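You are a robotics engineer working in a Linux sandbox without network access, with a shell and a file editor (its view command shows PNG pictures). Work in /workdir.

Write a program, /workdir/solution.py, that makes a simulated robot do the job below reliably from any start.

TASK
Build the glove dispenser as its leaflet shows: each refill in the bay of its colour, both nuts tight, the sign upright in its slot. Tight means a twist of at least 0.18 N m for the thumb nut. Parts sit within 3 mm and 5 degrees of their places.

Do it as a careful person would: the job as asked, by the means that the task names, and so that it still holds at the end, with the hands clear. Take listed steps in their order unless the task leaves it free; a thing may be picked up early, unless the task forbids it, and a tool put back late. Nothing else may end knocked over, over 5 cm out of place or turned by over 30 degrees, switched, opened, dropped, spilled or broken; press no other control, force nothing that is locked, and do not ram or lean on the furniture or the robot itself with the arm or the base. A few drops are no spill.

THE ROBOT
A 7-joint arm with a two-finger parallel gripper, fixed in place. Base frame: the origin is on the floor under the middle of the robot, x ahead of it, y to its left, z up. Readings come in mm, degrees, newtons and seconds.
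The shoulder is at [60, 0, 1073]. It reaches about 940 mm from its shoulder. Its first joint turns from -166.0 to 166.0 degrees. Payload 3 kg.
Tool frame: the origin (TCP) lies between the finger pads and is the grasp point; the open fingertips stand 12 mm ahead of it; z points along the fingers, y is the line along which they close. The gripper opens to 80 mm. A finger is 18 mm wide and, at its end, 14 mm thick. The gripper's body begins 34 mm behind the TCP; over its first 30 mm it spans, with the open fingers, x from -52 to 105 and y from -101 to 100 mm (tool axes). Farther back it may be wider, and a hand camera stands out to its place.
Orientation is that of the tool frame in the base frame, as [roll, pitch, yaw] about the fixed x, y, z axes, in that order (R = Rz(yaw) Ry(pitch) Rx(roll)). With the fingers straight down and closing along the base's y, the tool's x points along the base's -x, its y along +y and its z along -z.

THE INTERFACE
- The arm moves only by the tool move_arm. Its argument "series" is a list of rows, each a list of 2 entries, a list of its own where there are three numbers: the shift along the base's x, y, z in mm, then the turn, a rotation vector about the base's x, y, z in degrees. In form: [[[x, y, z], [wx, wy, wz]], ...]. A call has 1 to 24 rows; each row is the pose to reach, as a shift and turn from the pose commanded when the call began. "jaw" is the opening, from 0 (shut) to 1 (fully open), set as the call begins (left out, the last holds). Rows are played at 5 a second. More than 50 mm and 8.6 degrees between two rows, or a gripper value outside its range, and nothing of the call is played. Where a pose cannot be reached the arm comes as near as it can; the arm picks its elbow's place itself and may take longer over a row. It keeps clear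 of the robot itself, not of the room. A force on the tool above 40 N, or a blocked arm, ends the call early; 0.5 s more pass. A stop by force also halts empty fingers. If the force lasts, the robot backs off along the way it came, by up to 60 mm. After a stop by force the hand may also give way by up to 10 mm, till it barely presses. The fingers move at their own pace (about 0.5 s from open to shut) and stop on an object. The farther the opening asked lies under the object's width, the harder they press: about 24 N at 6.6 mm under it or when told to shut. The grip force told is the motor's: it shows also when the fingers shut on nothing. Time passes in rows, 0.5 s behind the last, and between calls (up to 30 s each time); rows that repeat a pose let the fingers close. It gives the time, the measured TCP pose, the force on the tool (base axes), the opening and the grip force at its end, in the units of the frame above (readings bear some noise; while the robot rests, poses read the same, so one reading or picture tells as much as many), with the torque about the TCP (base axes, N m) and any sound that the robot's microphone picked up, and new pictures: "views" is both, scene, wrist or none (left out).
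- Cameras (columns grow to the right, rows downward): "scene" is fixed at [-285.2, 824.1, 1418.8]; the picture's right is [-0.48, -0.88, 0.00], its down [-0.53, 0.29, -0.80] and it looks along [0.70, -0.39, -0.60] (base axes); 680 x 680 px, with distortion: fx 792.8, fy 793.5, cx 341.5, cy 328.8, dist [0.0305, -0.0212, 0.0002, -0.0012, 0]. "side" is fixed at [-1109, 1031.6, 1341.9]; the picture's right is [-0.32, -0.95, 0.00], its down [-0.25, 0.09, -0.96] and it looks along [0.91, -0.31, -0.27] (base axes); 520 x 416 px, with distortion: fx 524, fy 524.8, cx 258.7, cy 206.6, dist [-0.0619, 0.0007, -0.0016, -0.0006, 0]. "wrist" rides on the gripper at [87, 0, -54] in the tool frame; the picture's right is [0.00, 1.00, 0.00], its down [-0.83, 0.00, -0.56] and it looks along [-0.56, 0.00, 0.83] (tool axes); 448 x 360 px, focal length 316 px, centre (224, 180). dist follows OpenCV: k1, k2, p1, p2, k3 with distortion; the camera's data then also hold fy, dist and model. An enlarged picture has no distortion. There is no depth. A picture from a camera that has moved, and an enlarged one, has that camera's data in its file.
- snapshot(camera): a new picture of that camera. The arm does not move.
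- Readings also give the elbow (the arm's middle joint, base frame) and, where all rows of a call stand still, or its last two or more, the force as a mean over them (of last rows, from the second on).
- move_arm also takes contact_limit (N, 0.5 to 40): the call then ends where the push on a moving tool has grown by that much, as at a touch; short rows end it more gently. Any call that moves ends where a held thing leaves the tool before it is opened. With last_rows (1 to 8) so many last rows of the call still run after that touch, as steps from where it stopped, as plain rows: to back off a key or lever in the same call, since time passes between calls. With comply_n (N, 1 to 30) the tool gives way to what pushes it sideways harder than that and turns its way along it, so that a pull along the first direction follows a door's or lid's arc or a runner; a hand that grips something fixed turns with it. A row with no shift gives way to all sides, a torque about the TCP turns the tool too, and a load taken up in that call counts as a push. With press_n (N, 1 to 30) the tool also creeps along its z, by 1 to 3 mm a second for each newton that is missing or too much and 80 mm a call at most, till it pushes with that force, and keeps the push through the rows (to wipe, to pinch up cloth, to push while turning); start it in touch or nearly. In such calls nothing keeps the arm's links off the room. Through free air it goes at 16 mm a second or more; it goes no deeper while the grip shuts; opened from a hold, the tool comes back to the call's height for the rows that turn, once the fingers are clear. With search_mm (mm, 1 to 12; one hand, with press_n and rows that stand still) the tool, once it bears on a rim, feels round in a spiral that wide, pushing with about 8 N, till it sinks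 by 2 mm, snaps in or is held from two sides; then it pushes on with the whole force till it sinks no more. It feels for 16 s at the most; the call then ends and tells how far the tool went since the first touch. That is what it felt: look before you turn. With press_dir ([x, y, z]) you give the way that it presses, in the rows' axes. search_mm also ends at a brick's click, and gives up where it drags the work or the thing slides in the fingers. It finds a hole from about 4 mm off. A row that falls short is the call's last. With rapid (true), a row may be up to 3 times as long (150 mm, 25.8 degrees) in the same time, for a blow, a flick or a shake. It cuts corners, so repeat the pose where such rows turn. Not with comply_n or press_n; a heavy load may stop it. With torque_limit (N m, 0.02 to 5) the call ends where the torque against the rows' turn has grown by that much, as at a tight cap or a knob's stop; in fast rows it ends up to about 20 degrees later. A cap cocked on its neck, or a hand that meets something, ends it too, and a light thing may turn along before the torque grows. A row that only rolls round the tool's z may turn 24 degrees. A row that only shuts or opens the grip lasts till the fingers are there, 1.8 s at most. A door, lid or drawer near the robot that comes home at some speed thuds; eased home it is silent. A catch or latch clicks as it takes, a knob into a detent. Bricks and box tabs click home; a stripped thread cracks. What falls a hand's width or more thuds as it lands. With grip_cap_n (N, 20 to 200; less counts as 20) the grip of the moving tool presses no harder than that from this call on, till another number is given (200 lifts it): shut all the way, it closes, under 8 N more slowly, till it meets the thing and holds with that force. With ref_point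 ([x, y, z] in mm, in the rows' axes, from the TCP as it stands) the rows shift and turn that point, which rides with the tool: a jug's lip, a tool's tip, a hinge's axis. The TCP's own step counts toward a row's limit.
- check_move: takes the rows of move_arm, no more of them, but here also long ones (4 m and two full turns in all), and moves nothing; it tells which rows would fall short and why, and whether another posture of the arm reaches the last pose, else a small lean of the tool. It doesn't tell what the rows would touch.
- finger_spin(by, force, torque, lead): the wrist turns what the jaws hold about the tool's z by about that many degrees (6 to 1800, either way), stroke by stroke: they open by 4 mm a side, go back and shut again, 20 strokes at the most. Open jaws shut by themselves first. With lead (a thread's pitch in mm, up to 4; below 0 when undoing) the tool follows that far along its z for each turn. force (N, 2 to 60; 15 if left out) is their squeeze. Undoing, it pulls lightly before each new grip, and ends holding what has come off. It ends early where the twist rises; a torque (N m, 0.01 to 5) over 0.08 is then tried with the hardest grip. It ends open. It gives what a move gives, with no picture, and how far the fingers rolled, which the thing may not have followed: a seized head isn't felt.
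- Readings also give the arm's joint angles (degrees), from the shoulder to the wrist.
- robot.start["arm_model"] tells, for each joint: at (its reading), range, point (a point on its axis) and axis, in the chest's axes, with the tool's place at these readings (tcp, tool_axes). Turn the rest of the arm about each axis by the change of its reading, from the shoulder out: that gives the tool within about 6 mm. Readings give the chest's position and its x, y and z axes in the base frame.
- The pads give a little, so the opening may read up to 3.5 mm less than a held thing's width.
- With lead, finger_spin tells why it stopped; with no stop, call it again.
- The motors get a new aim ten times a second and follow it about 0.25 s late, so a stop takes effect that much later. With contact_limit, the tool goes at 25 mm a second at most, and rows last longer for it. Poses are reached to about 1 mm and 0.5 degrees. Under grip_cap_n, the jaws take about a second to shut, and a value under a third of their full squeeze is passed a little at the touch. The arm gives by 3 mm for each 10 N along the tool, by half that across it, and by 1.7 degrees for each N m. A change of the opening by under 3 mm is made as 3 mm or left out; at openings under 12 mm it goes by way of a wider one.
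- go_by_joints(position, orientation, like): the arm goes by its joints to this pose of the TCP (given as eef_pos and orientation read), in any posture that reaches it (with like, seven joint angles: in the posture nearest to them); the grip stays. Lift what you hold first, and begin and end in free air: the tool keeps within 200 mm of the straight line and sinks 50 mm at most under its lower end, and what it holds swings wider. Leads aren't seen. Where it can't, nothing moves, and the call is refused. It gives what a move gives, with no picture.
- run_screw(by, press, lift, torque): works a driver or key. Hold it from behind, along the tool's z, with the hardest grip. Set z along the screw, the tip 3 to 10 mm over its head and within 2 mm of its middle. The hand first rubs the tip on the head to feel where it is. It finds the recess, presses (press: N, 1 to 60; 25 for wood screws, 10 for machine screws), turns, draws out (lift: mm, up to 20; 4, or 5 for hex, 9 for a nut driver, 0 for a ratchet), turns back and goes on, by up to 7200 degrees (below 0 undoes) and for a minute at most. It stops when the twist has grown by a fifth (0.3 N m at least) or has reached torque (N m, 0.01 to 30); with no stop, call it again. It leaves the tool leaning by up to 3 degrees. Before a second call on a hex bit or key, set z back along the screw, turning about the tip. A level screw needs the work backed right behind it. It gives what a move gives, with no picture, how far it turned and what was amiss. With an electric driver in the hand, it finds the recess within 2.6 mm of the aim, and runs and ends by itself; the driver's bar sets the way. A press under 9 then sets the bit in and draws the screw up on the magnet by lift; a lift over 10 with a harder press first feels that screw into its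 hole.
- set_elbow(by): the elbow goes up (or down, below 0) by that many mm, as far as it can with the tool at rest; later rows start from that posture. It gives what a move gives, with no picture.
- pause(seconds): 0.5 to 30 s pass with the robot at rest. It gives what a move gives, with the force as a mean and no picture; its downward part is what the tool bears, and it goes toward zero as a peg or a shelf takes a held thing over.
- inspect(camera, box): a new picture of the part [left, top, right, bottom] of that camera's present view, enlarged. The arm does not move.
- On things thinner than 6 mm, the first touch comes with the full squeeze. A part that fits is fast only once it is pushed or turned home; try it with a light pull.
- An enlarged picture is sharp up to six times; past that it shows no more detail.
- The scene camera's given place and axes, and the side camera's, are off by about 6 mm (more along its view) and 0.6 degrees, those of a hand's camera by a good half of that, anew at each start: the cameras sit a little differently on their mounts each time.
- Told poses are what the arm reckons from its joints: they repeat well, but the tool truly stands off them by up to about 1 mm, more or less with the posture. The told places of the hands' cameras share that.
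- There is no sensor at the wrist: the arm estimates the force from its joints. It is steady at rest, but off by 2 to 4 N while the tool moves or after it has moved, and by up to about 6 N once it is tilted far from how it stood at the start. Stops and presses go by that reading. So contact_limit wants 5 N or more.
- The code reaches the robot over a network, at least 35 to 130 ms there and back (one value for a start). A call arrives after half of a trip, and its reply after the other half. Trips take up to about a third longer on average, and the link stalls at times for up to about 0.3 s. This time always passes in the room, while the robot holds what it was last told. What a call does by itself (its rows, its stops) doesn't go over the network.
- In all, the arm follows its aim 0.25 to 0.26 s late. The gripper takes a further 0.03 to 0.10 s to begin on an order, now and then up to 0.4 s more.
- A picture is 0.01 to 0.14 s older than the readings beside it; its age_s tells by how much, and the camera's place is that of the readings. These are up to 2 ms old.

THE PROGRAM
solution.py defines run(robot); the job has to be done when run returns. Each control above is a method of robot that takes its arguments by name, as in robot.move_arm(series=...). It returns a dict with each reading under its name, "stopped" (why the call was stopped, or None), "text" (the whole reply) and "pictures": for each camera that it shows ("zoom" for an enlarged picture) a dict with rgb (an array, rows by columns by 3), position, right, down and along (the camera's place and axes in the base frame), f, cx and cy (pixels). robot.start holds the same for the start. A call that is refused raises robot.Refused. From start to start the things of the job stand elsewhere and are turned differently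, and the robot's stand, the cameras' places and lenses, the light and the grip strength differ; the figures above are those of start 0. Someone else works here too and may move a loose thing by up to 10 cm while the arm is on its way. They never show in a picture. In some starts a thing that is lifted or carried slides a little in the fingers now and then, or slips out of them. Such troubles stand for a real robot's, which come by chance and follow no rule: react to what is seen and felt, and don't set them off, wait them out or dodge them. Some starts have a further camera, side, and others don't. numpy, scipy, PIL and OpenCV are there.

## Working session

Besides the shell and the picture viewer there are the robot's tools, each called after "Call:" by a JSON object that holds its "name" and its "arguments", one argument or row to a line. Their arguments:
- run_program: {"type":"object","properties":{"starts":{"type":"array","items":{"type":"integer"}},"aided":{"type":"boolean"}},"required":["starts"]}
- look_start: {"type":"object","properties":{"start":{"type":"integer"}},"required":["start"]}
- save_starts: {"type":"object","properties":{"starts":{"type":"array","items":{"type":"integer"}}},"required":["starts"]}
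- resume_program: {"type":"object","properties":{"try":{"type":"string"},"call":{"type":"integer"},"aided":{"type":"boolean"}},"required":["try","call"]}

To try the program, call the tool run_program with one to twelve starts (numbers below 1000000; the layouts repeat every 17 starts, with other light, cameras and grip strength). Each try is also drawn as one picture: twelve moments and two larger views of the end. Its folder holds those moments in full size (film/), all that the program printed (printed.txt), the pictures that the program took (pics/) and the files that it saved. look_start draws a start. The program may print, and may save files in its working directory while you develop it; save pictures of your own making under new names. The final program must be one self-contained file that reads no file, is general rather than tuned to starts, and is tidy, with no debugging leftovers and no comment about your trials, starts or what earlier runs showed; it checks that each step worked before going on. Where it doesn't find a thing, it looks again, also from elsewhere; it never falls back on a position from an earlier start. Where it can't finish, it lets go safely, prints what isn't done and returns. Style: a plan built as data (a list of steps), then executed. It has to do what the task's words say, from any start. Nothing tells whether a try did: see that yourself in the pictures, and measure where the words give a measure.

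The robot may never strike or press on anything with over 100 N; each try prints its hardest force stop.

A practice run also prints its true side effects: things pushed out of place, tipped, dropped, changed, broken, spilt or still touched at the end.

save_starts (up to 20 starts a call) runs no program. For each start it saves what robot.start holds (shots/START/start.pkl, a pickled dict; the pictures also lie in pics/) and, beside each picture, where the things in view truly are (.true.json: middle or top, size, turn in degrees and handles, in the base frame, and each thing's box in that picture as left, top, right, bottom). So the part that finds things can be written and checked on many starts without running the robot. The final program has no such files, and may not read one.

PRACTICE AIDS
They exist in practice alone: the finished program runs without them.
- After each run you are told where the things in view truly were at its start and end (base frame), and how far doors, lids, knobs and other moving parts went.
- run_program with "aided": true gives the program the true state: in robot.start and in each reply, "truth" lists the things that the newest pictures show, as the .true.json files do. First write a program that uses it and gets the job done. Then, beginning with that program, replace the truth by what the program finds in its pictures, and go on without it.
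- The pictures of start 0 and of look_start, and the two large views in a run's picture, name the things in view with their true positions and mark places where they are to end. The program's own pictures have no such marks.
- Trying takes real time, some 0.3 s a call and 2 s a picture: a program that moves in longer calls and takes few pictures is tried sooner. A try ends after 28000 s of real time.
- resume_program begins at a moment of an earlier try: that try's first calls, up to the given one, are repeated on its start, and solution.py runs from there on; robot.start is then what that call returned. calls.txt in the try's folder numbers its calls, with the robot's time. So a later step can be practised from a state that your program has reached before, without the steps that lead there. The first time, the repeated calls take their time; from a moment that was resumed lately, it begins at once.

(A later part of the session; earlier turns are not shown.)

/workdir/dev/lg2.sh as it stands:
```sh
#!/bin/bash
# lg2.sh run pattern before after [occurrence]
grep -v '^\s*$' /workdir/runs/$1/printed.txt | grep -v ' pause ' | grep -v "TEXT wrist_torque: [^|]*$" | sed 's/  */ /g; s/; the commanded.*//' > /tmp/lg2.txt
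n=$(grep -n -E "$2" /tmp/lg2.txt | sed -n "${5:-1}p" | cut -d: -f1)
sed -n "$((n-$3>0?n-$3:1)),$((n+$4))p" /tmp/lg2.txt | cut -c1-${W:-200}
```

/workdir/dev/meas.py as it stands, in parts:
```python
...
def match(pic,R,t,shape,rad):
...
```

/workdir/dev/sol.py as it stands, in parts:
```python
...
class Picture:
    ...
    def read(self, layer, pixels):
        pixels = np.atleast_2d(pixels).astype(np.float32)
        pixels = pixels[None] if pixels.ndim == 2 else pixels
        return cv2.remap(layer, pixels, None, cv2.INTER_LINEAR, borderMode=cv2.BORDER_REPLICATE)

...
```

View /workdir/v/a.png

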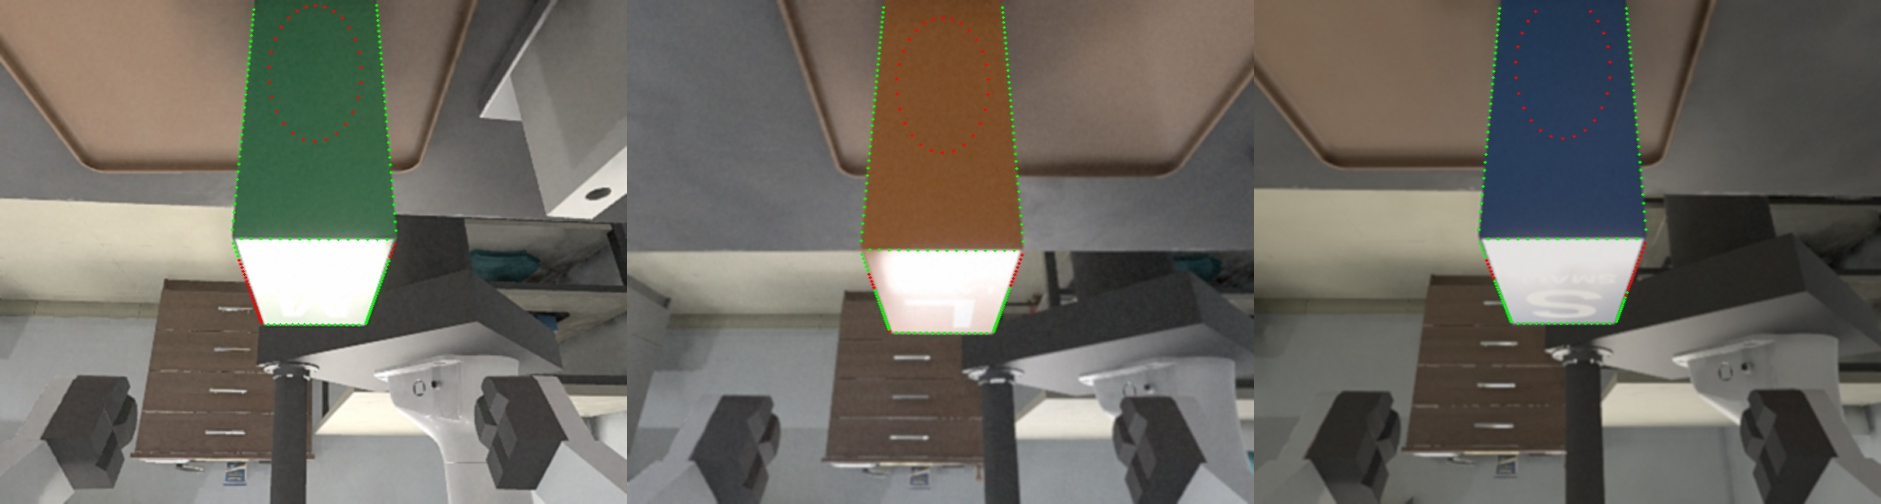

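```bash
cd /workdir && python - <<'EOF'
import cv2,numpy as np,re
ims=[]
for s in (1,5,7,9,10,11):
    L=open(f'runs/035_start{s}/printed.txt').read().splitlines()
    i=max(i for i,l in enumerate(L) if l.startswith(' FALLEN (')); print(s,L[i])
    fs=[(float(m[2])+.5*float(m[3]),int(m[1])) for l in L[i-7:i] if (m:=re.match(r' FIT(\d+) spot_fallen x\d+ sup (\S+) col (\S+)',l))]
    k=max(fs)[1]; print('  fit',k,[l for l in L if 'TRUE' in l and ('refill' in l or 'cheek' in l) and 'tray' not in l][-2:])
    im=cv2.imread(f'runs/035_start{s}/fit{k:03d}.jpg'); ims.append(cv2.resize(im,None,fx=.52,fy=.52,interpolation=cv2.INTER_AREA))
cv2.imwrite('v/a.png',np.vstack([np.hstack(ims[i:i+2]) for i in (0,2,4)]))
EOF
```

```text
1  FALLEN (array([174.51, 671.9 , 758.33]), array([-0.74,  0.  ,  0.67]))
  fit 70 ['   TRUE green glove refill [157.0, 666.0, 803.0] -17.0 46', '   TRUE green glove refill [175.0, 673.0, 759.0] -45.0 48']
5  FALLEN (array([426.09, 654.35, 759.44]), array([-0.67, -0.01,  0.74]))
  fit 89 ['   TRUE green glove refill [425.0, 654.0, 760.0] -42.0 43', '   TRUE orange glove refill [351.0, 660.0, 760.0] -42.0 0']
7  FALLEN (array([446.98, 613.59, 737.33]), array([-0.98,  0.01,  0.18]))
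  fit 52 ['   TRUE side cheek [447.0, 613.0, 736.0] -44.0 79', '   TRUE orange glove refill [419.0, 670.0, 760.0] -48.0 0']
9  FALLEN (array([337.12, 435.4 , 782.42]), array([-0.38,  0.16,  0.91]))
  fit 93 ['   TRUE green glove refill [323.0, 414.0, 922.0] -98.0 8', '   TRUE green glove refill [335.0, 435.0, 782.0] -103.0 24']
10  FALLEN (array([433.32, 533.09, 779.27]), array([-0.36,  0.11,  0.93]))
  fit 101 ['   TRUE blue glove refill [413.0, 541.0, 922.0] 15.0 7', '   TRUE blue glove refill [432.0, 532.0, 779.0] 25.0 22']
11  FALLEN (array([323.74, 552.72, 760.33]), array([-0.96,  0.01,  0.26]))
  fit 140 ['   TRUE green glove refill [307.0, 570.0, 922.0] 141.0 6', '   TRUE green glove refill [325.0, 554.0, 761.0] 132.0 75']
```

View /workdir/v/a.png

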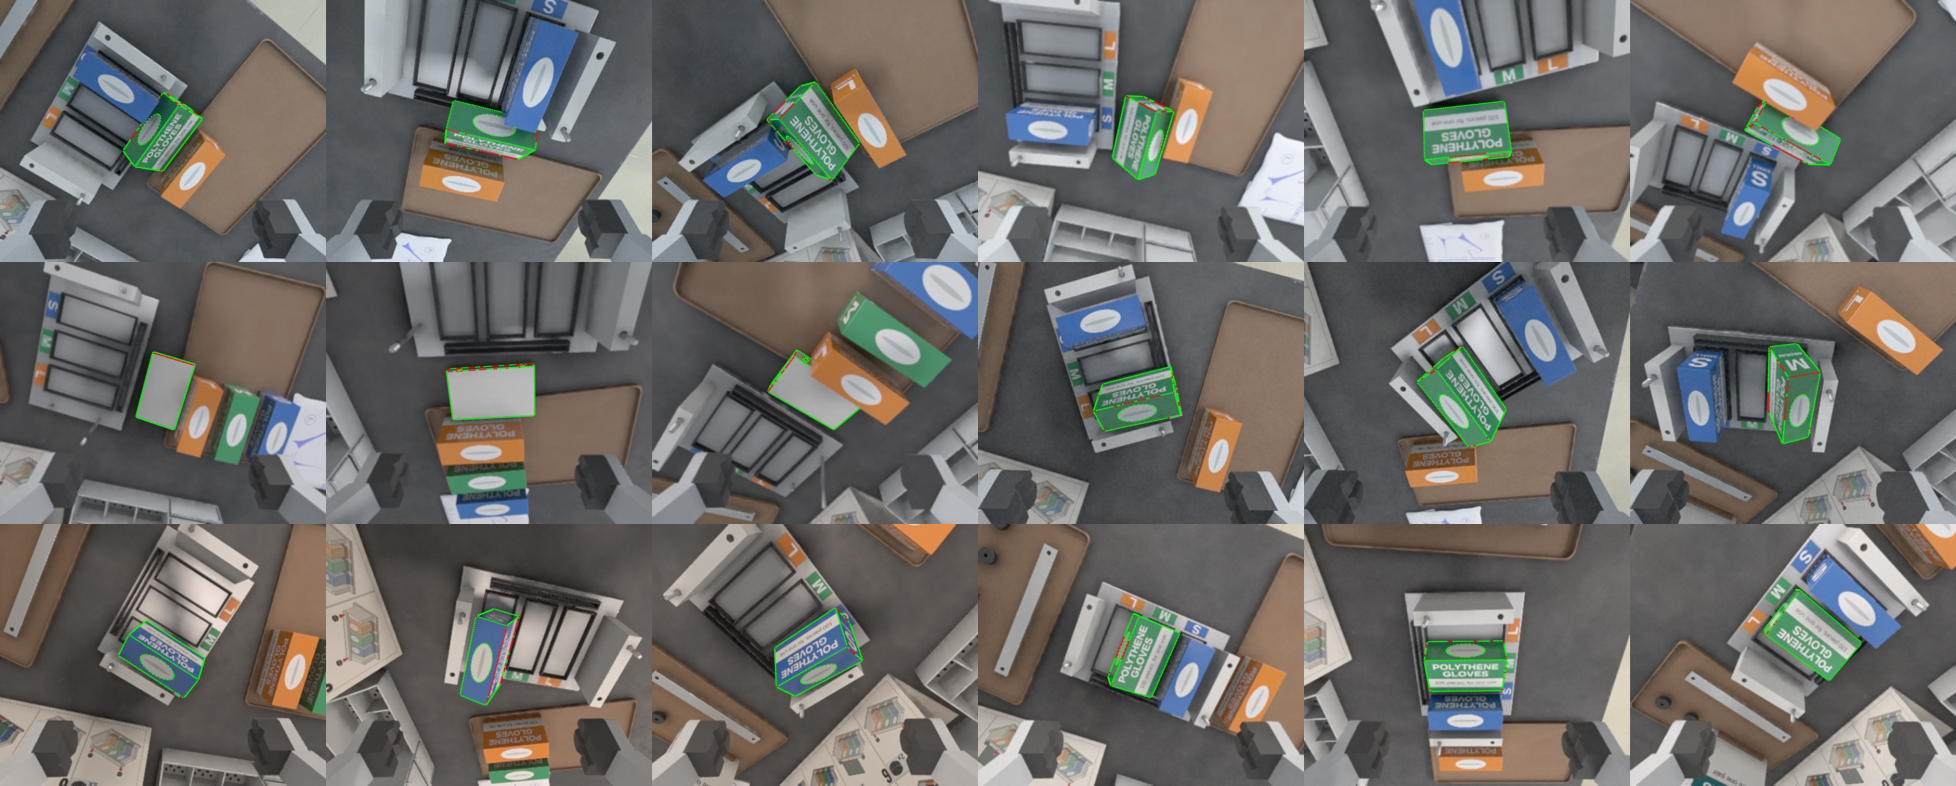

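```bash
cd /workdir && W=185 dev/lg2.sh 035_start8 '^> INJECT keeper' 0 150 | grep -v -E "^ #.*(\[\[|\]\]).*-> .* q\[[^]]*\] *$" | grep -v "spot_fallen x" | cut -c1-185 | head -90
```

```text
> INJECT keeper bar 0.76 17
 TRUE keeper bar [651.0, 264.0, 909.0] 41.0 0
 TRUE keeper bar [500.0, 426.0, 905.0] 32.0 7
 TRUE keeper bar [499.0, 425.0, 885.0] 32.0 7
 TRUE keeper bar [495.0, 427.0, 810.0] 28.0 0
! fit: Trouble injected drop
> recover
> fit keeper bar
> survey
> confirm sign
 CONFIRM [762.4 237.56 791.23]
> confirm thumb nut
 CONFIRM [620.13 118.57 731.58]
> confirm thumb nut
 CONFIRM [665.35 158.9 731.46]
> spot_fallen keeper bar
 FALLEN (array([495.49, 427.69, 810.17]), array([ 0., -0., 1.]))
 PARTS [('sign', [762.4, 237.6, 791.2]), ('keeper bar', [495.5, 427.7, 810.2]), ('thumb nut', [665.3, 158.9, 731.5]), ('thumb nut', [620.1, 118.6, 731.6])]
 GRASP keeper bar cost 1.00 gap 42.0 grip [ 0. 42. 9.] pitch 0 posture [234.71 17.76] [224.18 22.7 ]
> surround keeper bar
 GRASP keeper bar cost 1.00 gap 42.0 grip [ 0. 42. 9.] pitch 0 posture [234.71 17.76] [224.18 22.7 ]
 FIT94 see_loose x1 sup 0.97 col 1.00 seen 0.68 moved [ 0.44 -0.44 0.44 0.26 -0. -0.09] at [495.68 428.29 810.61] yaw 117.84 pics [533]
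 GRASP keeper bar cost 0.79 gap 42.0 grip [ 0. 42. 9.] pitch 0 posture [234.18 17.89] [224.18 22.7 ]
 FIT95 see_loose x1 sup 0.95 col 1.00 seen 0.45 moved [-0.28 -0.18 -0.58 0.12 -0. -0.11] at [495.97 428.13 810.04] yaw 117.73 pics [536]
> take keeper bar
 TRUE keeper bar [495.0, 427.0, 834.0] 28.0 0
> line_up
 TRUE keeper bar [494.0, 427.0, 890.0] 28.0 0
 TRUE keeper bar [467.0, 454.0, 890.0] 29.0 0
 FIT96 see_load x1 sup 0.95 col 1.00 seen 0.37 moved [ 0.64 -0.6 -0.39 -0.17 -0.01 -0.03] at [468.82 455.18 889.3 ] yaw 118.87 pics [551, 553]
 FIT97 refit_base x1 sup 0.82 col 1.00 seen 0.23 moved [ 0.02 0.01 -0.17 0. 0.03 0.16] at [476.89 438.19 731.42] yaw 29.33 pics [551, 552]
 TRUE keeper bar [467.0, 453.0, 845.0] 29.0 0
 FIT98 see_load x1 sup 0.88 col 1.00 seen 0.37 moved [ 0.37 0.22 -0.15 0.23 -0.01 -0.04] at [467.84 453.91 844.87] yaw 119.33 pics [556, 558]
 FIT99 refit_base x1 sup 0.81 col 1.00 seen 0.18 moved [ 0.38 0.1 0.09 0.03 0.01 -0. ] at [477.18 438.47 731.51] yaw 29.33 pics [556, 557]
 FIT100 refine_base x1 sup 0.81 col 0.50 seen 0.05 moved [ 0. -0.04 0.06 -0. 0. -0. ] at [477.2 438.43 731.57] yaw 29.33 pics [557]
> insert
 TRUE keeper bar [455.0, 476.0, 844.0] 30.0 0
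 TRUE keeper bar [455.0, 476.0, 838.0] 30.0 0
 TRUE keeper bar [455.0, 475.0, 829.0] 29.0 0
 OFF [-0.15 0.14 18.84 0.16 0.1 0.01]
 TRUE keeper bar [454.0, 476.0, 816.0] 29.0 0
 OFF [0.75 0.12 5.64 0.16 0.1 0.11]
 TRUE keeper bar [455.0, 476.0, 810.0] 29.0 0
 FIT101 see_load x4 sup 0.82 col 1.00 seen 0.32 moved [-0.24 2.03 -4.17 4.37 0.02 -0.03] at [454.46 476.19 805.22] yaw 119.30 pics [570]
 OFF [-0.04 1.46 -4.29 4.33 0.12 -0.03]
! insert: Trouble the keeper bar does not go into its place
> recover
 TRUE keeper bar [455.0, 475.0, 900.0] 29.0 0
> fit keeper bar
> line_up
 TRUE keeper bar [455.0, 475.0, 904.0] 29.0 0
 TRUE keeper bar [469.0, 454.0, 907.0] 29.0 4
 TRUE keeper bar [469.0, 454.0, 894.0] 29.0 4
 FIT102 see_load x1 sup 0.92 col 1.00 seen 0.37 moved [-0.25 -1.8 3.06 -3.6 -0.03 0.01] at [470.53 455.22 892.64] yaw 119.40 pics [577, 579]
 FIT103 refit_base x1 sup 0.84 col 1.00 seen 0.20 moved [-0.17 -0.4 -0.09 0.03 0.03 -0.04] at [477.25 438. 731.47] yaw 29.29 pics [577, 578]
 TRUE keeper bar [467.0, 453.0, 847.0] 29.0 1
 FIT104 see_load x1 sup 0.87 col 1.00 seen 0.37 moved [ 0.17 0.02 0.82 -0.5 -0.01 0.03] at [468.11 454.56 845.78] yaw 119.34 pics [583, 585]
 FIT105 refit_base x1 sup 0.85 col 1.00 seen 0.18 moved [ 0.15 0.53 -0.11 0.01 0.02 0.06] at [477.12 438.53 731.36] yaw 29.35 pics [583, 584]
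 FIT106 refine_base x1 sup 0.90 col 0.50 seen 0.05 moved [ 0. -0.04 0.07 -0. 0. -0. ] at [477.14 438.5 731.43] yaw 29.35 pics [584]
> insert
 OFF [ 0.07 0.09 19.22 0.08 0.03 -0.02]
 OFF [-0.59 0.09 5.92 0.08 0.03 -0.02]
 FIT107 see_load x45 sup 0.79 col 1.00 seen 0.32 moved [-0.21 1.81 -4.26 3.94 0.03 -0.1 ] at [455.04 476.3 805.09] yaw 119.24 pics [595]
 OFF [-0.26 0.94 -4.32 3.72 0.06 -0.12]
! insert: Trouble the keeper bar does not go into its place
> recover
> fit keeper bar
> line_up
 FIT108 see_load x1 sup 0.91 col 1.00 seen 0.37 moved [ 0.18 -1.61 3. -2.99 -0.03 0.07] at [470.03 455.21 892.66] yaw 119.31 pics [602, 604]
 FIT109 refit_base x1 sup 0.85 col 1.00 seen 0.21 moved [-0.2 -0.01 0.12 0.03 0.01 -0.01] at [476.97 438.4 731.56] yaw 29.34 pics [602, 603]
 FIT110 see_load x1 sup 0.88 col 1.00 seen 0.38 moved [-0.5 -0.18 1.1 -0.66 0. 0.07] at [468.57 454.03 846.29] yaw 119.37 pics [607, 609]
 FIT111 refit_base x1 sup 0.84 col 1.00 seen 0.18 moved [ 0.07 -0.36 -0.2 0. -0. 0.01] at [477.21 438.11 731.36] yaw 29.36 pics [607, 608]
 FIT112 refine_base x1 sup 0.90 col 0.50 seen 0.05 moved [ 0.02 0. -0.02 -0. 0. 0. ] at [477.23 438.13 731.34] yaw 29.36 pics [608]
> insert
 OFF [ 0.02 0.58 19.48 -0.13 -0.04 0.02]
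 OFF [ 0.14 0.36 5.98 -0.13 -0.04 0.02]
 #614 t1010 move_a 6 [[-0.0, -0.0, -9.0], [0.0, 0.0, 0.0]] {'contact_limit': 10} -> [418.4, 455.1, 819.4] F[-2.4, -1.4, 2.7] g23.7/31.7 q[13, 36, 38, 119, -37, 37, 47] stopped in row 6:
 TEXT wrist_torque: [-0.13, 0.11, 0.06] | stopped in row 6: the force on the tool changed by as much as was asked
 FIT113 see_load x5 sup 0.83 col 1.00 seen 0.34 moved [ 0.51 0.1 2.96 -1.55 -0. 0.05] at [455.44 476.74 812.25] yaw 119.42 pics [616]
 OFF [ 0.33 0.27 2.91 -1.78 -0.04 0.06]
> straighten
```

```bash
cd /workdir; ls; ls dev dev/src; wc -l dev/src/*; ls runs | tail -20
```

```text
dev
pics
runs
shots
solution.py
start0
v
dev:
build.py
cal009.pkl
dbg.py
draw.py
drops.py
e1.py
e_step.py
ed.py
ex1.py
ex2.py
ex_lib.py
fc.py
fm.py
ft1.py
ft2.py
ft3.py
gp.py
gp2.py
hist.py
inj.py
lay.py
lg.sh
lg2.sh
meas.py
meas2.py
meas3.py
mkresume.py
mock1.py
mont.py
mv.py
names.py
off.py
ov.sh
probe.py
rect.py
seat2.py
seat3.py
seatstat.py
sf1.py
sg1.py
sg2.py
sg3.py
sgstat.py
slides.py
sol.py
sp1.py
sp2.py
sp3.py
sp4.py
src
src_022
src_024
src_025
src_026
src_027
src_028
src_031
src_031b
src_032
stat.py
t1.py
tq1.py
tq2.py
v1.py
v2.py
v3.py
v4.py
v5.py
v6.py
v7.py
v8.py
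v9.py

dev/src:
a_geometry.py
b_shapes.py
c_vision.py
d_arm.py
e_kit.py
f_bench.py
g_build.py
h_plan.py
  137 dev/src/a_geometry.py
  210 dev/src/b_shapes.py
  316 dev/src/c_vision.py
  184 dev/src/d_arm.py
  121 dev/src/e_kit.py
  359 dev/src/f_bench.py
  558 dev/src/g_build.py
   58 dev/src/h_plan.py
 1943 total
032_start59
032_start61
032_start62
032_start63
032_start64
032_start65
032_start70
034_start49
035_start0
035_start1
035_start10
035_start11
035_start2
035_start3
035_start4
035_start5
035_start6
035_start7
035_start8
035_start9
```

```bash
cd /workdir; cat dev/src/a_geometry.py dev/src/b_shapes.py
```

```text
"""Build the glove dispenser: cheeks, refills, keeper bar, thumb nuts, sign.

Lengths are in mm and angles in degrees. A pose is a 4 x 4 matrix in the robot's base frame.
Things are found by fitting their edge models to pictures, chiefly those of the hand camera.
"""
import contextlib
import itertools
from dataclasses import dataclass, field

import cv2
import numpy as np
from scipy.optimize import least_squares
from scipy.spatial.transform import Rotation

X, Y, Z = np.eye(3)


class Trouble(Exception):
    """One attempt at a step has failed; the step may be tried again."""


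class BadGrip(Trouble):
    """The part in the fingers has to be put down and taken anew."""


class BaseMoved(Trouble):
    """The base has to be looked for anew."""


# ---------------------------------------------------------------- geometry

def first(entry):
    return entry[0]


def shift(x=0.0, y=0.0, z=0.0):
    pose = np.eye(4)
    pose[:3, 3] = x, y, z
    return pose


def turn(axis, angle):
    pose = np.eye(4)
    pose[:3, :3] = Rotation.from_rotvec(np.asarray(axis, float) * angle, degrees=True).as_matrix()
    return pose


def from_twist(twist):
    """The pose of a shift and a rotation vector, given as six numbers."""
    return shift(*twist[:3]) @ turn(twist[3:], 1.0)


def to_twist(pose):
    return np.r_[pose[:3, 3], Rotation.from_matrix(pose[:3, :3]).as_rotvec(degrees=True)]


def inverse(pose):
    result = np.eye(4)
    result[:3, :3] = pose[:3, :3].T
    result[:3, 3] = -pose[:3, :3].T @ pose[:3, 3]
    return result


def carry(pose, points):
    return np.asarray(points, float) @ pose[:3, :3].T + pose[:3, 3]


def unit(vectors):
    return vectors / (np.linalg.norm(vectors, axis=-1, keepdims=True) + 1e-12)


def wrap(angle):
    return (angle + 180.0) % 360.0 - 180.0


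def bearing(vector):
    return float(np.degrees(np.arctan2(vector[1], vector[0])))


def difference(pose, goal):
    """Shift and turn, in base axes, that take a pose to a goal."""
    return np.r_[goal[:3, 3] - pose[:3, 3], to_twist(goal @ inverse(pose))[3:]]


def apart(pose, other):
    """Distance and angle between two poses."""
    step = difference(pose, other)
    return float(np.linalg.norm(step[:3])), float(np.linalg.norm(step[3:]))


def raised(pose, height):
    return shift(z=height) @ pose


def spun(pose, angle):
    """A pose turned on the spot, clockwise as seen from above."""
    return shift(*pose[:3, 3]) @ turn(Z, -angle) @ shift(*-pose[:3, 3]) @ pose


def at_height(pose, height):
    return raised(pose, height - pose[2, 3])


def placed(boxes, pose):
    """Boxes, each a pose and half sizes, carried from a thing's own frame to where the thing is."""
    return [(pose @ place, half) for place, half in boxes]


def lowest(boxes):
    return min(pose[2, 3] - abs(pose[2, :3]) @ half for pose, half in boxes)


def tilt_of(pose):
    return float(np.degrees(np.arccos(min(1, pose[2, 2]))))


def level(pose):
    return shift(*pose[:3, 3]) @ turn(Z, bearing(pose[:3, 0]))


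DOWN = turn(X, 180)


def hand_pose(position, heading, pitch=0.0):
    """Fingers down, the camera's side towards the heading; a positive pitch lowers the camera."""
    return shift(*position) @ turn(Z, heading) @ DOWN @ turn(Y, -pitch)


def backed_off(tool, distance):
    """The tool's pose moved as steeply up as it can go without a shift along its fingers' closing line."""
    return shift(*unit(Z - tool[:3, 1] * tool[2, 1]) * distance) @ tool


def heading_of(tool):
    return bearing(np.cross(Z, tool[:3, 1]))


# ---------------------------------------------------------------- models of the kit and of the hand

OPENING = 80.0
FINGER_TIP = 12.0                       # how far the fingertips stand ahead of the TCP
PLATE = np.array([120.0, 87.0, 5.0])    # half sizes; the base's origin is the middle of the plate's top
PLATE_HEIGHT = 12.0
BAY_PITCH = 60.0
LABEL_Y = -75.0
STUD_X, STUD_Y, STUD_TOP = 109.0, 44.0, 97.0
SLOT_Y, SLOT_TOP = 74.5, 16.0
TRAY_FLOOR = 4.0
REFILL_COLOURS = ("blue", "green", "orange")
NONE = np.zeros(3)


class Shape:
    """Edges, colour spots and solid boxes of a thing, in its own frame."""

    def __init__(self, half=NONE, step=2.5):
        self.half = np.array(half, float)
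        self.step = step
        self.curves = []
        self.posts = []     # upright cylinders (x, y, radius, bottom, top), seen by their outline
        self.spots = []     # (point, face normal, colour)
        self.solids = []    # (pose, half sizes)
        self._samples = None

    def curve(self, points, tangents, face, other, dark=NONE, rim=False):
        """An edge between two faces. dark points to its darker side; a rim shows only as an outline."""
        columns = [np.broadcast_to(c, points.shape) for c in (points, unit(tangents), face, other, dark)]
        self.curves.append(np.column_stack(columns + [np.full((len(points), 2), (rim, len(self.curves)))]))

    def line(self, start, end, face, other, dark=NONE, rim=False):
        start, end = np.array(start, float), np.array(end, float)
        count = max(4, int(np.linalg.norm(end - start) / self.step))
        self.curve(np.linspace(start, end, count + 2)[1:-1], end - start, face, other, dark, rim)

    def ring(self, middle, radii, up, slopes=(0, 0), dark=0):
        """A level ellipse between two sloping faces; dark is 1 for a darker inside and -1 for a lighter one."""
        for quarter in range(4):
            angles = (quarter - 0.5 + (np.arange(7) + 0.5) / 7) * np.pi / 2
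            out = np.column_stack([np.cos(angles), np.sin(angles), np.zeros(7)])
            scale = np.r_[np.broadcast_to(radii, 2), 0]
            faces = [up * np.cos(slope) + out * np.sin(slope) for slope in np.radians(slopes)]
            self.curve(middle + out * scale, np.cross(Z, out) * scale, *faces, -dark * out)

    def sides(self, middle, half_x, half_y):
        """The sides of a level rectangle, as start, end and outward direction."""
        for out, along in ((X * half_x, Y * half_y), (Y * half_y, X * half_x)):
            for sign in (1, -1):
                yield middle + sign * out - along, middle + sign * out + along, unit(sign * out)

    def block(self, middle, half, outline=True):
        self.solids.append((shift(*middle), np.array(half, float)))
        if not outline:
            return
        for up in (Z, -Z):
            for start, end, out in self.sides(middle + up * half[2], half[0], half[1]):
                self.line(start, end, up, out)
        for a, b in itertools.product((1, -1), repeat=2):
            self.line(middle + half * [a, b, -1], middle + half * [a, b, 1], a * X, b * Y)

    def fence(self, middle, inner, outer, height):
        """A black wall round a rectangle on the plate."""
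        for start, end, out in self.sides(middle, *outer):
            self.line(start, end, out, out, dark=Z)
            self.line(start + Z * height, end + Z * height, Z, out, dark=-Z - out, rim=True)
        for start, end, out in self.sides(middle, *inner):
            self.line(start, end, -out, -out, dark=Z)
            self.line(start + Z * height, end + Z * height, Z, -out, dark=out - Z, rim=True)
            thick = (np.r_[outer, 0] - np.r_[inner, 0]) * abs(out) / 2
            self.block((start + end + Z * height) / 2 + thick * out,
                       np.r_[outer, 0] * (1 - abs(out)) + thick + Z * height / 2, outline=False)

    def paint(self, colour, face, xs, ys, zs):
        self.spots += [(np.array(point, float), face, colour) for point in itertools.product(xs, ys, zs)]

    def add(self, other, pose):
        """Take in the edges and solids of another shape that stands upright at a pose."""
        for rows in other.curves:
            directions = (rows[:, 3:15].reshape(-1, 4, 3) @ pose[:3, :3].T).transpose(1, 0, 2)
            self.curve(carry(pose, rows[:, :3]), *directions, rim=rows[0, 15])
        self.solids += placed(other.solids, pose)

    def samples(self):
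        if self._samples is None:
            self._samples = np.vstack(self.curves)
        return self._samples

    def edges_from(self, eye):
        """Points, tangents, dark sides and curve numbers of the edges that face an eye, and what must be in view
        for each to show: the point itself or, for a rim, the bit of the plate behind it."""
        rows = self.samples()
        sight = unit(eye - rows[:, :3])
        face, other, rim = (rows[:, 6:9] * sight).sum(1), (rows[:, 9:12] * sight).sum(1), rows[:, 15] > 0
        behind = rows[:, :3] - sight * (rim * rows[:, 2] / np.maximum(sight[:, 2], 0.05))[:, None]
        outlined = (face > 0) & (other <= 0.02) & np.all(abs(behind[:, :2]) < self.half[:2], axis=1)
        found = [np.column_stack([rows[:, :6], rows[:, 12:15], behind, rows[:, 16]])[
            np.where(rim, outlined, np.maximum(face, other) > 0.02)]]
        for number, (x, y, radius, bottom, top) in enumerate(self.posts):
            towards = (eye - [x, y, 0]) * [1, 1, 0]
            sine = radius / max(np.linalg.norm(towards), 1e-6)
            for side in (0, 1) if sine < 0.5 else ():
                out = unit(towards) * sine + np.cross(Z, unit(towards)) * np.sqrt(1 - sine ** 2) * (2 * side - 1)
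                line = np.linspace([x, y, bottom], [x, y, top], max(5, int((top - bottom) / self.step))) + out * radius
                found.append([np.r_[point, Z, NONE, point, len(self.curves) + 2 * number + side] for point in line])
        found = np.vstack(found)
        return found[:, :3], found[:, 3:6], found[:, 6:9], found[:, 12].astype(int), found[:, 9:12]


def base_shape(colours):
    shape = Shape(PLATE, step=4.0)
    shape.block(-Z * PLATE[2], PLATE, outline=False)
    for start, end, out in shape.sides(NONE, PLATE[0] - 0.2, PLATE[1] - 0.2):
        shape.line(start, end, Z, out)
    for x, colour in zip((-BAY_PITCH, 0, BAY_PITCH), colours):
        shape.fence(X * x, (21, 59), (24.5, 62.5), 9.6)
        for start, end, _ in shape.sides(np.array([x, LABEL_Y, 0.8]), 20.1, 9.55):
            shape.line(start, end, Z, Z)
        shape.paint(colour, Z, (x - 15, x + 15), (LABEL_Y - 5, LABEL_Y, LABEL_Y + 5), (0.8,))
    shape.fence(Y * SLOT_Y, (75.5, 2.25), (79.6, 6.25), SLOT_TOP - 1.6)
    for x in (-STUD_X, STUD_X):
        shape.posts += [(x, STUD_Y, 3.0, 4, 78), (x, STUD_Y, 3.0, 85, 94), (x, -STUD_Y, 3.0, 2, 10)]
        shape.ring(np.array([x, STUD_Y, STUD_TOP]), 2.0, Z)
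        shape.block([x, STUD_Y, STUD_TOP / 2], [2.1, 2.1, STUD_TOP / 2], outline=False)
    return shape


def drilled_shape(half, hole_y, colour):
    shape = Shape(half)
    shape.block(NONE, shape.half)
    for sign in (1, -1):
        for y in (hole_y, -hole_y):
            shape.ring(np.array([0, y, sign * half[2]]), 3.8, sign * Z, dark=1)
        shape.paint(colour, sign * Z, (-half[0] / 2, half[0] / 2), np.linspace(-0.8, 0.8, 7) * hole_y, (sign * half[2],))
        shape.paint(colour, sign * X, (sign * half[0],), np.linspace(-0.8, 0.8, 4) * half[1], (-half[2] / 2, half[2] / 2))
        shape.paint(colour, sign * Y, (0,), (sign * half[1],), (-half[2] / 2, 0, half[2] / 2))
    return shape


def refill_shape(colour):
    shape = Shape((20, 58, 36))
    shape.block(NONE, shape.half)
    shape.ring(Z * 36.0, (13.8, 28.1), Z, dark=-1)
    shape.paint(colour, Z, (-14, 0, 14), (-52, -38, 38, 52), (36,))
    shape.paint("white", Z, (-8, 8), (-10, 0, 10), (36,))
    shape.paint(colour, -Z, (-14, 0, 14), (-52, -20, 20, 52), (-36,))
    for sign in (1, -1):
        shape.paint(colour, sign * X, (sign * 20,), (-54, 54), (-5, 10, 25))
        shape.paint(colour, sign * X, (sign * 20,), (-30, 0, 30), (32,))
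        shape.paint(colour, sign * Y, (-17, 17), (sign * 58,), (-30, 0, 30))
    return shape


def nut_shape():
    shape = Shape((13, 13, 7.5))
    shape.block(Z * 1.9, np.array([9, 9, 5.6]), outline=False)
    shape.posts.append((0, 0, 13.2, -2, 6))
    for up, height in ((Z, 7.5), (-Z, -3.75)):
        shape.ring(Z * height - up * 0.6, 13.0, up, (45, 90))
        shape.ring(Z * height, 12.4, up, (0, 45))
        shape.ring(up * 7.5, 3.37, up, dark=1)
        shape.paint("black", up, (-6, 6), (-6, 0, 6), (height,))
    return shape


def sign_shape():
    shape = Shape((2, 75, 67.5))
    shape.block(NONE, shape.half, outline=False)
    shape.paint("white", Z, (0,), np.linspace(-70, 70, 8), (67.5,))
    for start, end, out in shape.sides(Z * 67.5, 2, 75):
        shape.line(start, end, Z, out, dark=out)
    for face in (X, -X):
        shape.line(face * 2 + [0, -75, 27], face * 2 + [0, 75, 27], face, face, dark=Z)
        shape.paint("teal", face, (2 * face[0],), (-70, -64, -58, 58, 64, 70), (38, 47, 56))
        for end in (Y, -Y):
            corner = face * 2 + end * 75 - Z * 67.5
            shape.line(corner, corner + Z * 135, face, end)
            shape.line(corner, corner - end * 12, face, -Z)
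    for end in (Y, -Y):
        shape.line(end * 75 - Z * 67.5 - X * 2, end * 75 - Z * 67.5 + X * 2, end, -Z)
    return shape


def finger_shape(gap):
    """The borders between the black pads and the white fingers, in the tool's frame."""
    shape = Shape(step=1.0)
    for side in (1, -1):
        corner = np.array([8.75, side * (gap / 2 + 9.0), -5.5])
        shape.line(corner + Z, corner + Z * 14, X, X, dark=-side * Y)
        shape.line(corner - side * Y * 1.5, corner - side * Y * 7.5, X, X)
    return shape


def finger_boxes(gap):
    sections = ((-9, FINGER_TIP, 9, 14.5), (-16, -9, 10, 19), (-23, -16, 10.5, 23.5), (-37, -23, 10.5, 26.5))
    return [(shift(0, side * (gap + thick) / 2, (back + front) / 2), np.array([wide, thick / 2, (front - back) / 2]))
            for back, front, wide, thick in sections for side in (1, -1)]


def body_boxes():
    """The gripper's body, the cameras and the wrist, as boxes in the tool's frame."""
    spans = (((-21, 21), (-102, 102), (-130, -35)), ((-53, -21), (-18, 18), (-85, -43)),
             ((72, 106), (-15, 15), (-80, -34)), ((21, 80), (-8, 8), (-105, -66)),
             ((-27, 27), (-92, 92), (-165, -106)), ((-38, 38), (-58, 0), (-165, -102)))
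    boxes = [(shift(*np.mean(span, 1)), np.ptp(span, axis=1) / 2) for span in spans]
    wrist = [(turn(Z, angle) @ shift(z=-181), np.array([45.0, 18.6, 79.0])) for angle in (0, 45, 90, 135)]
    return boxes + wrist
```

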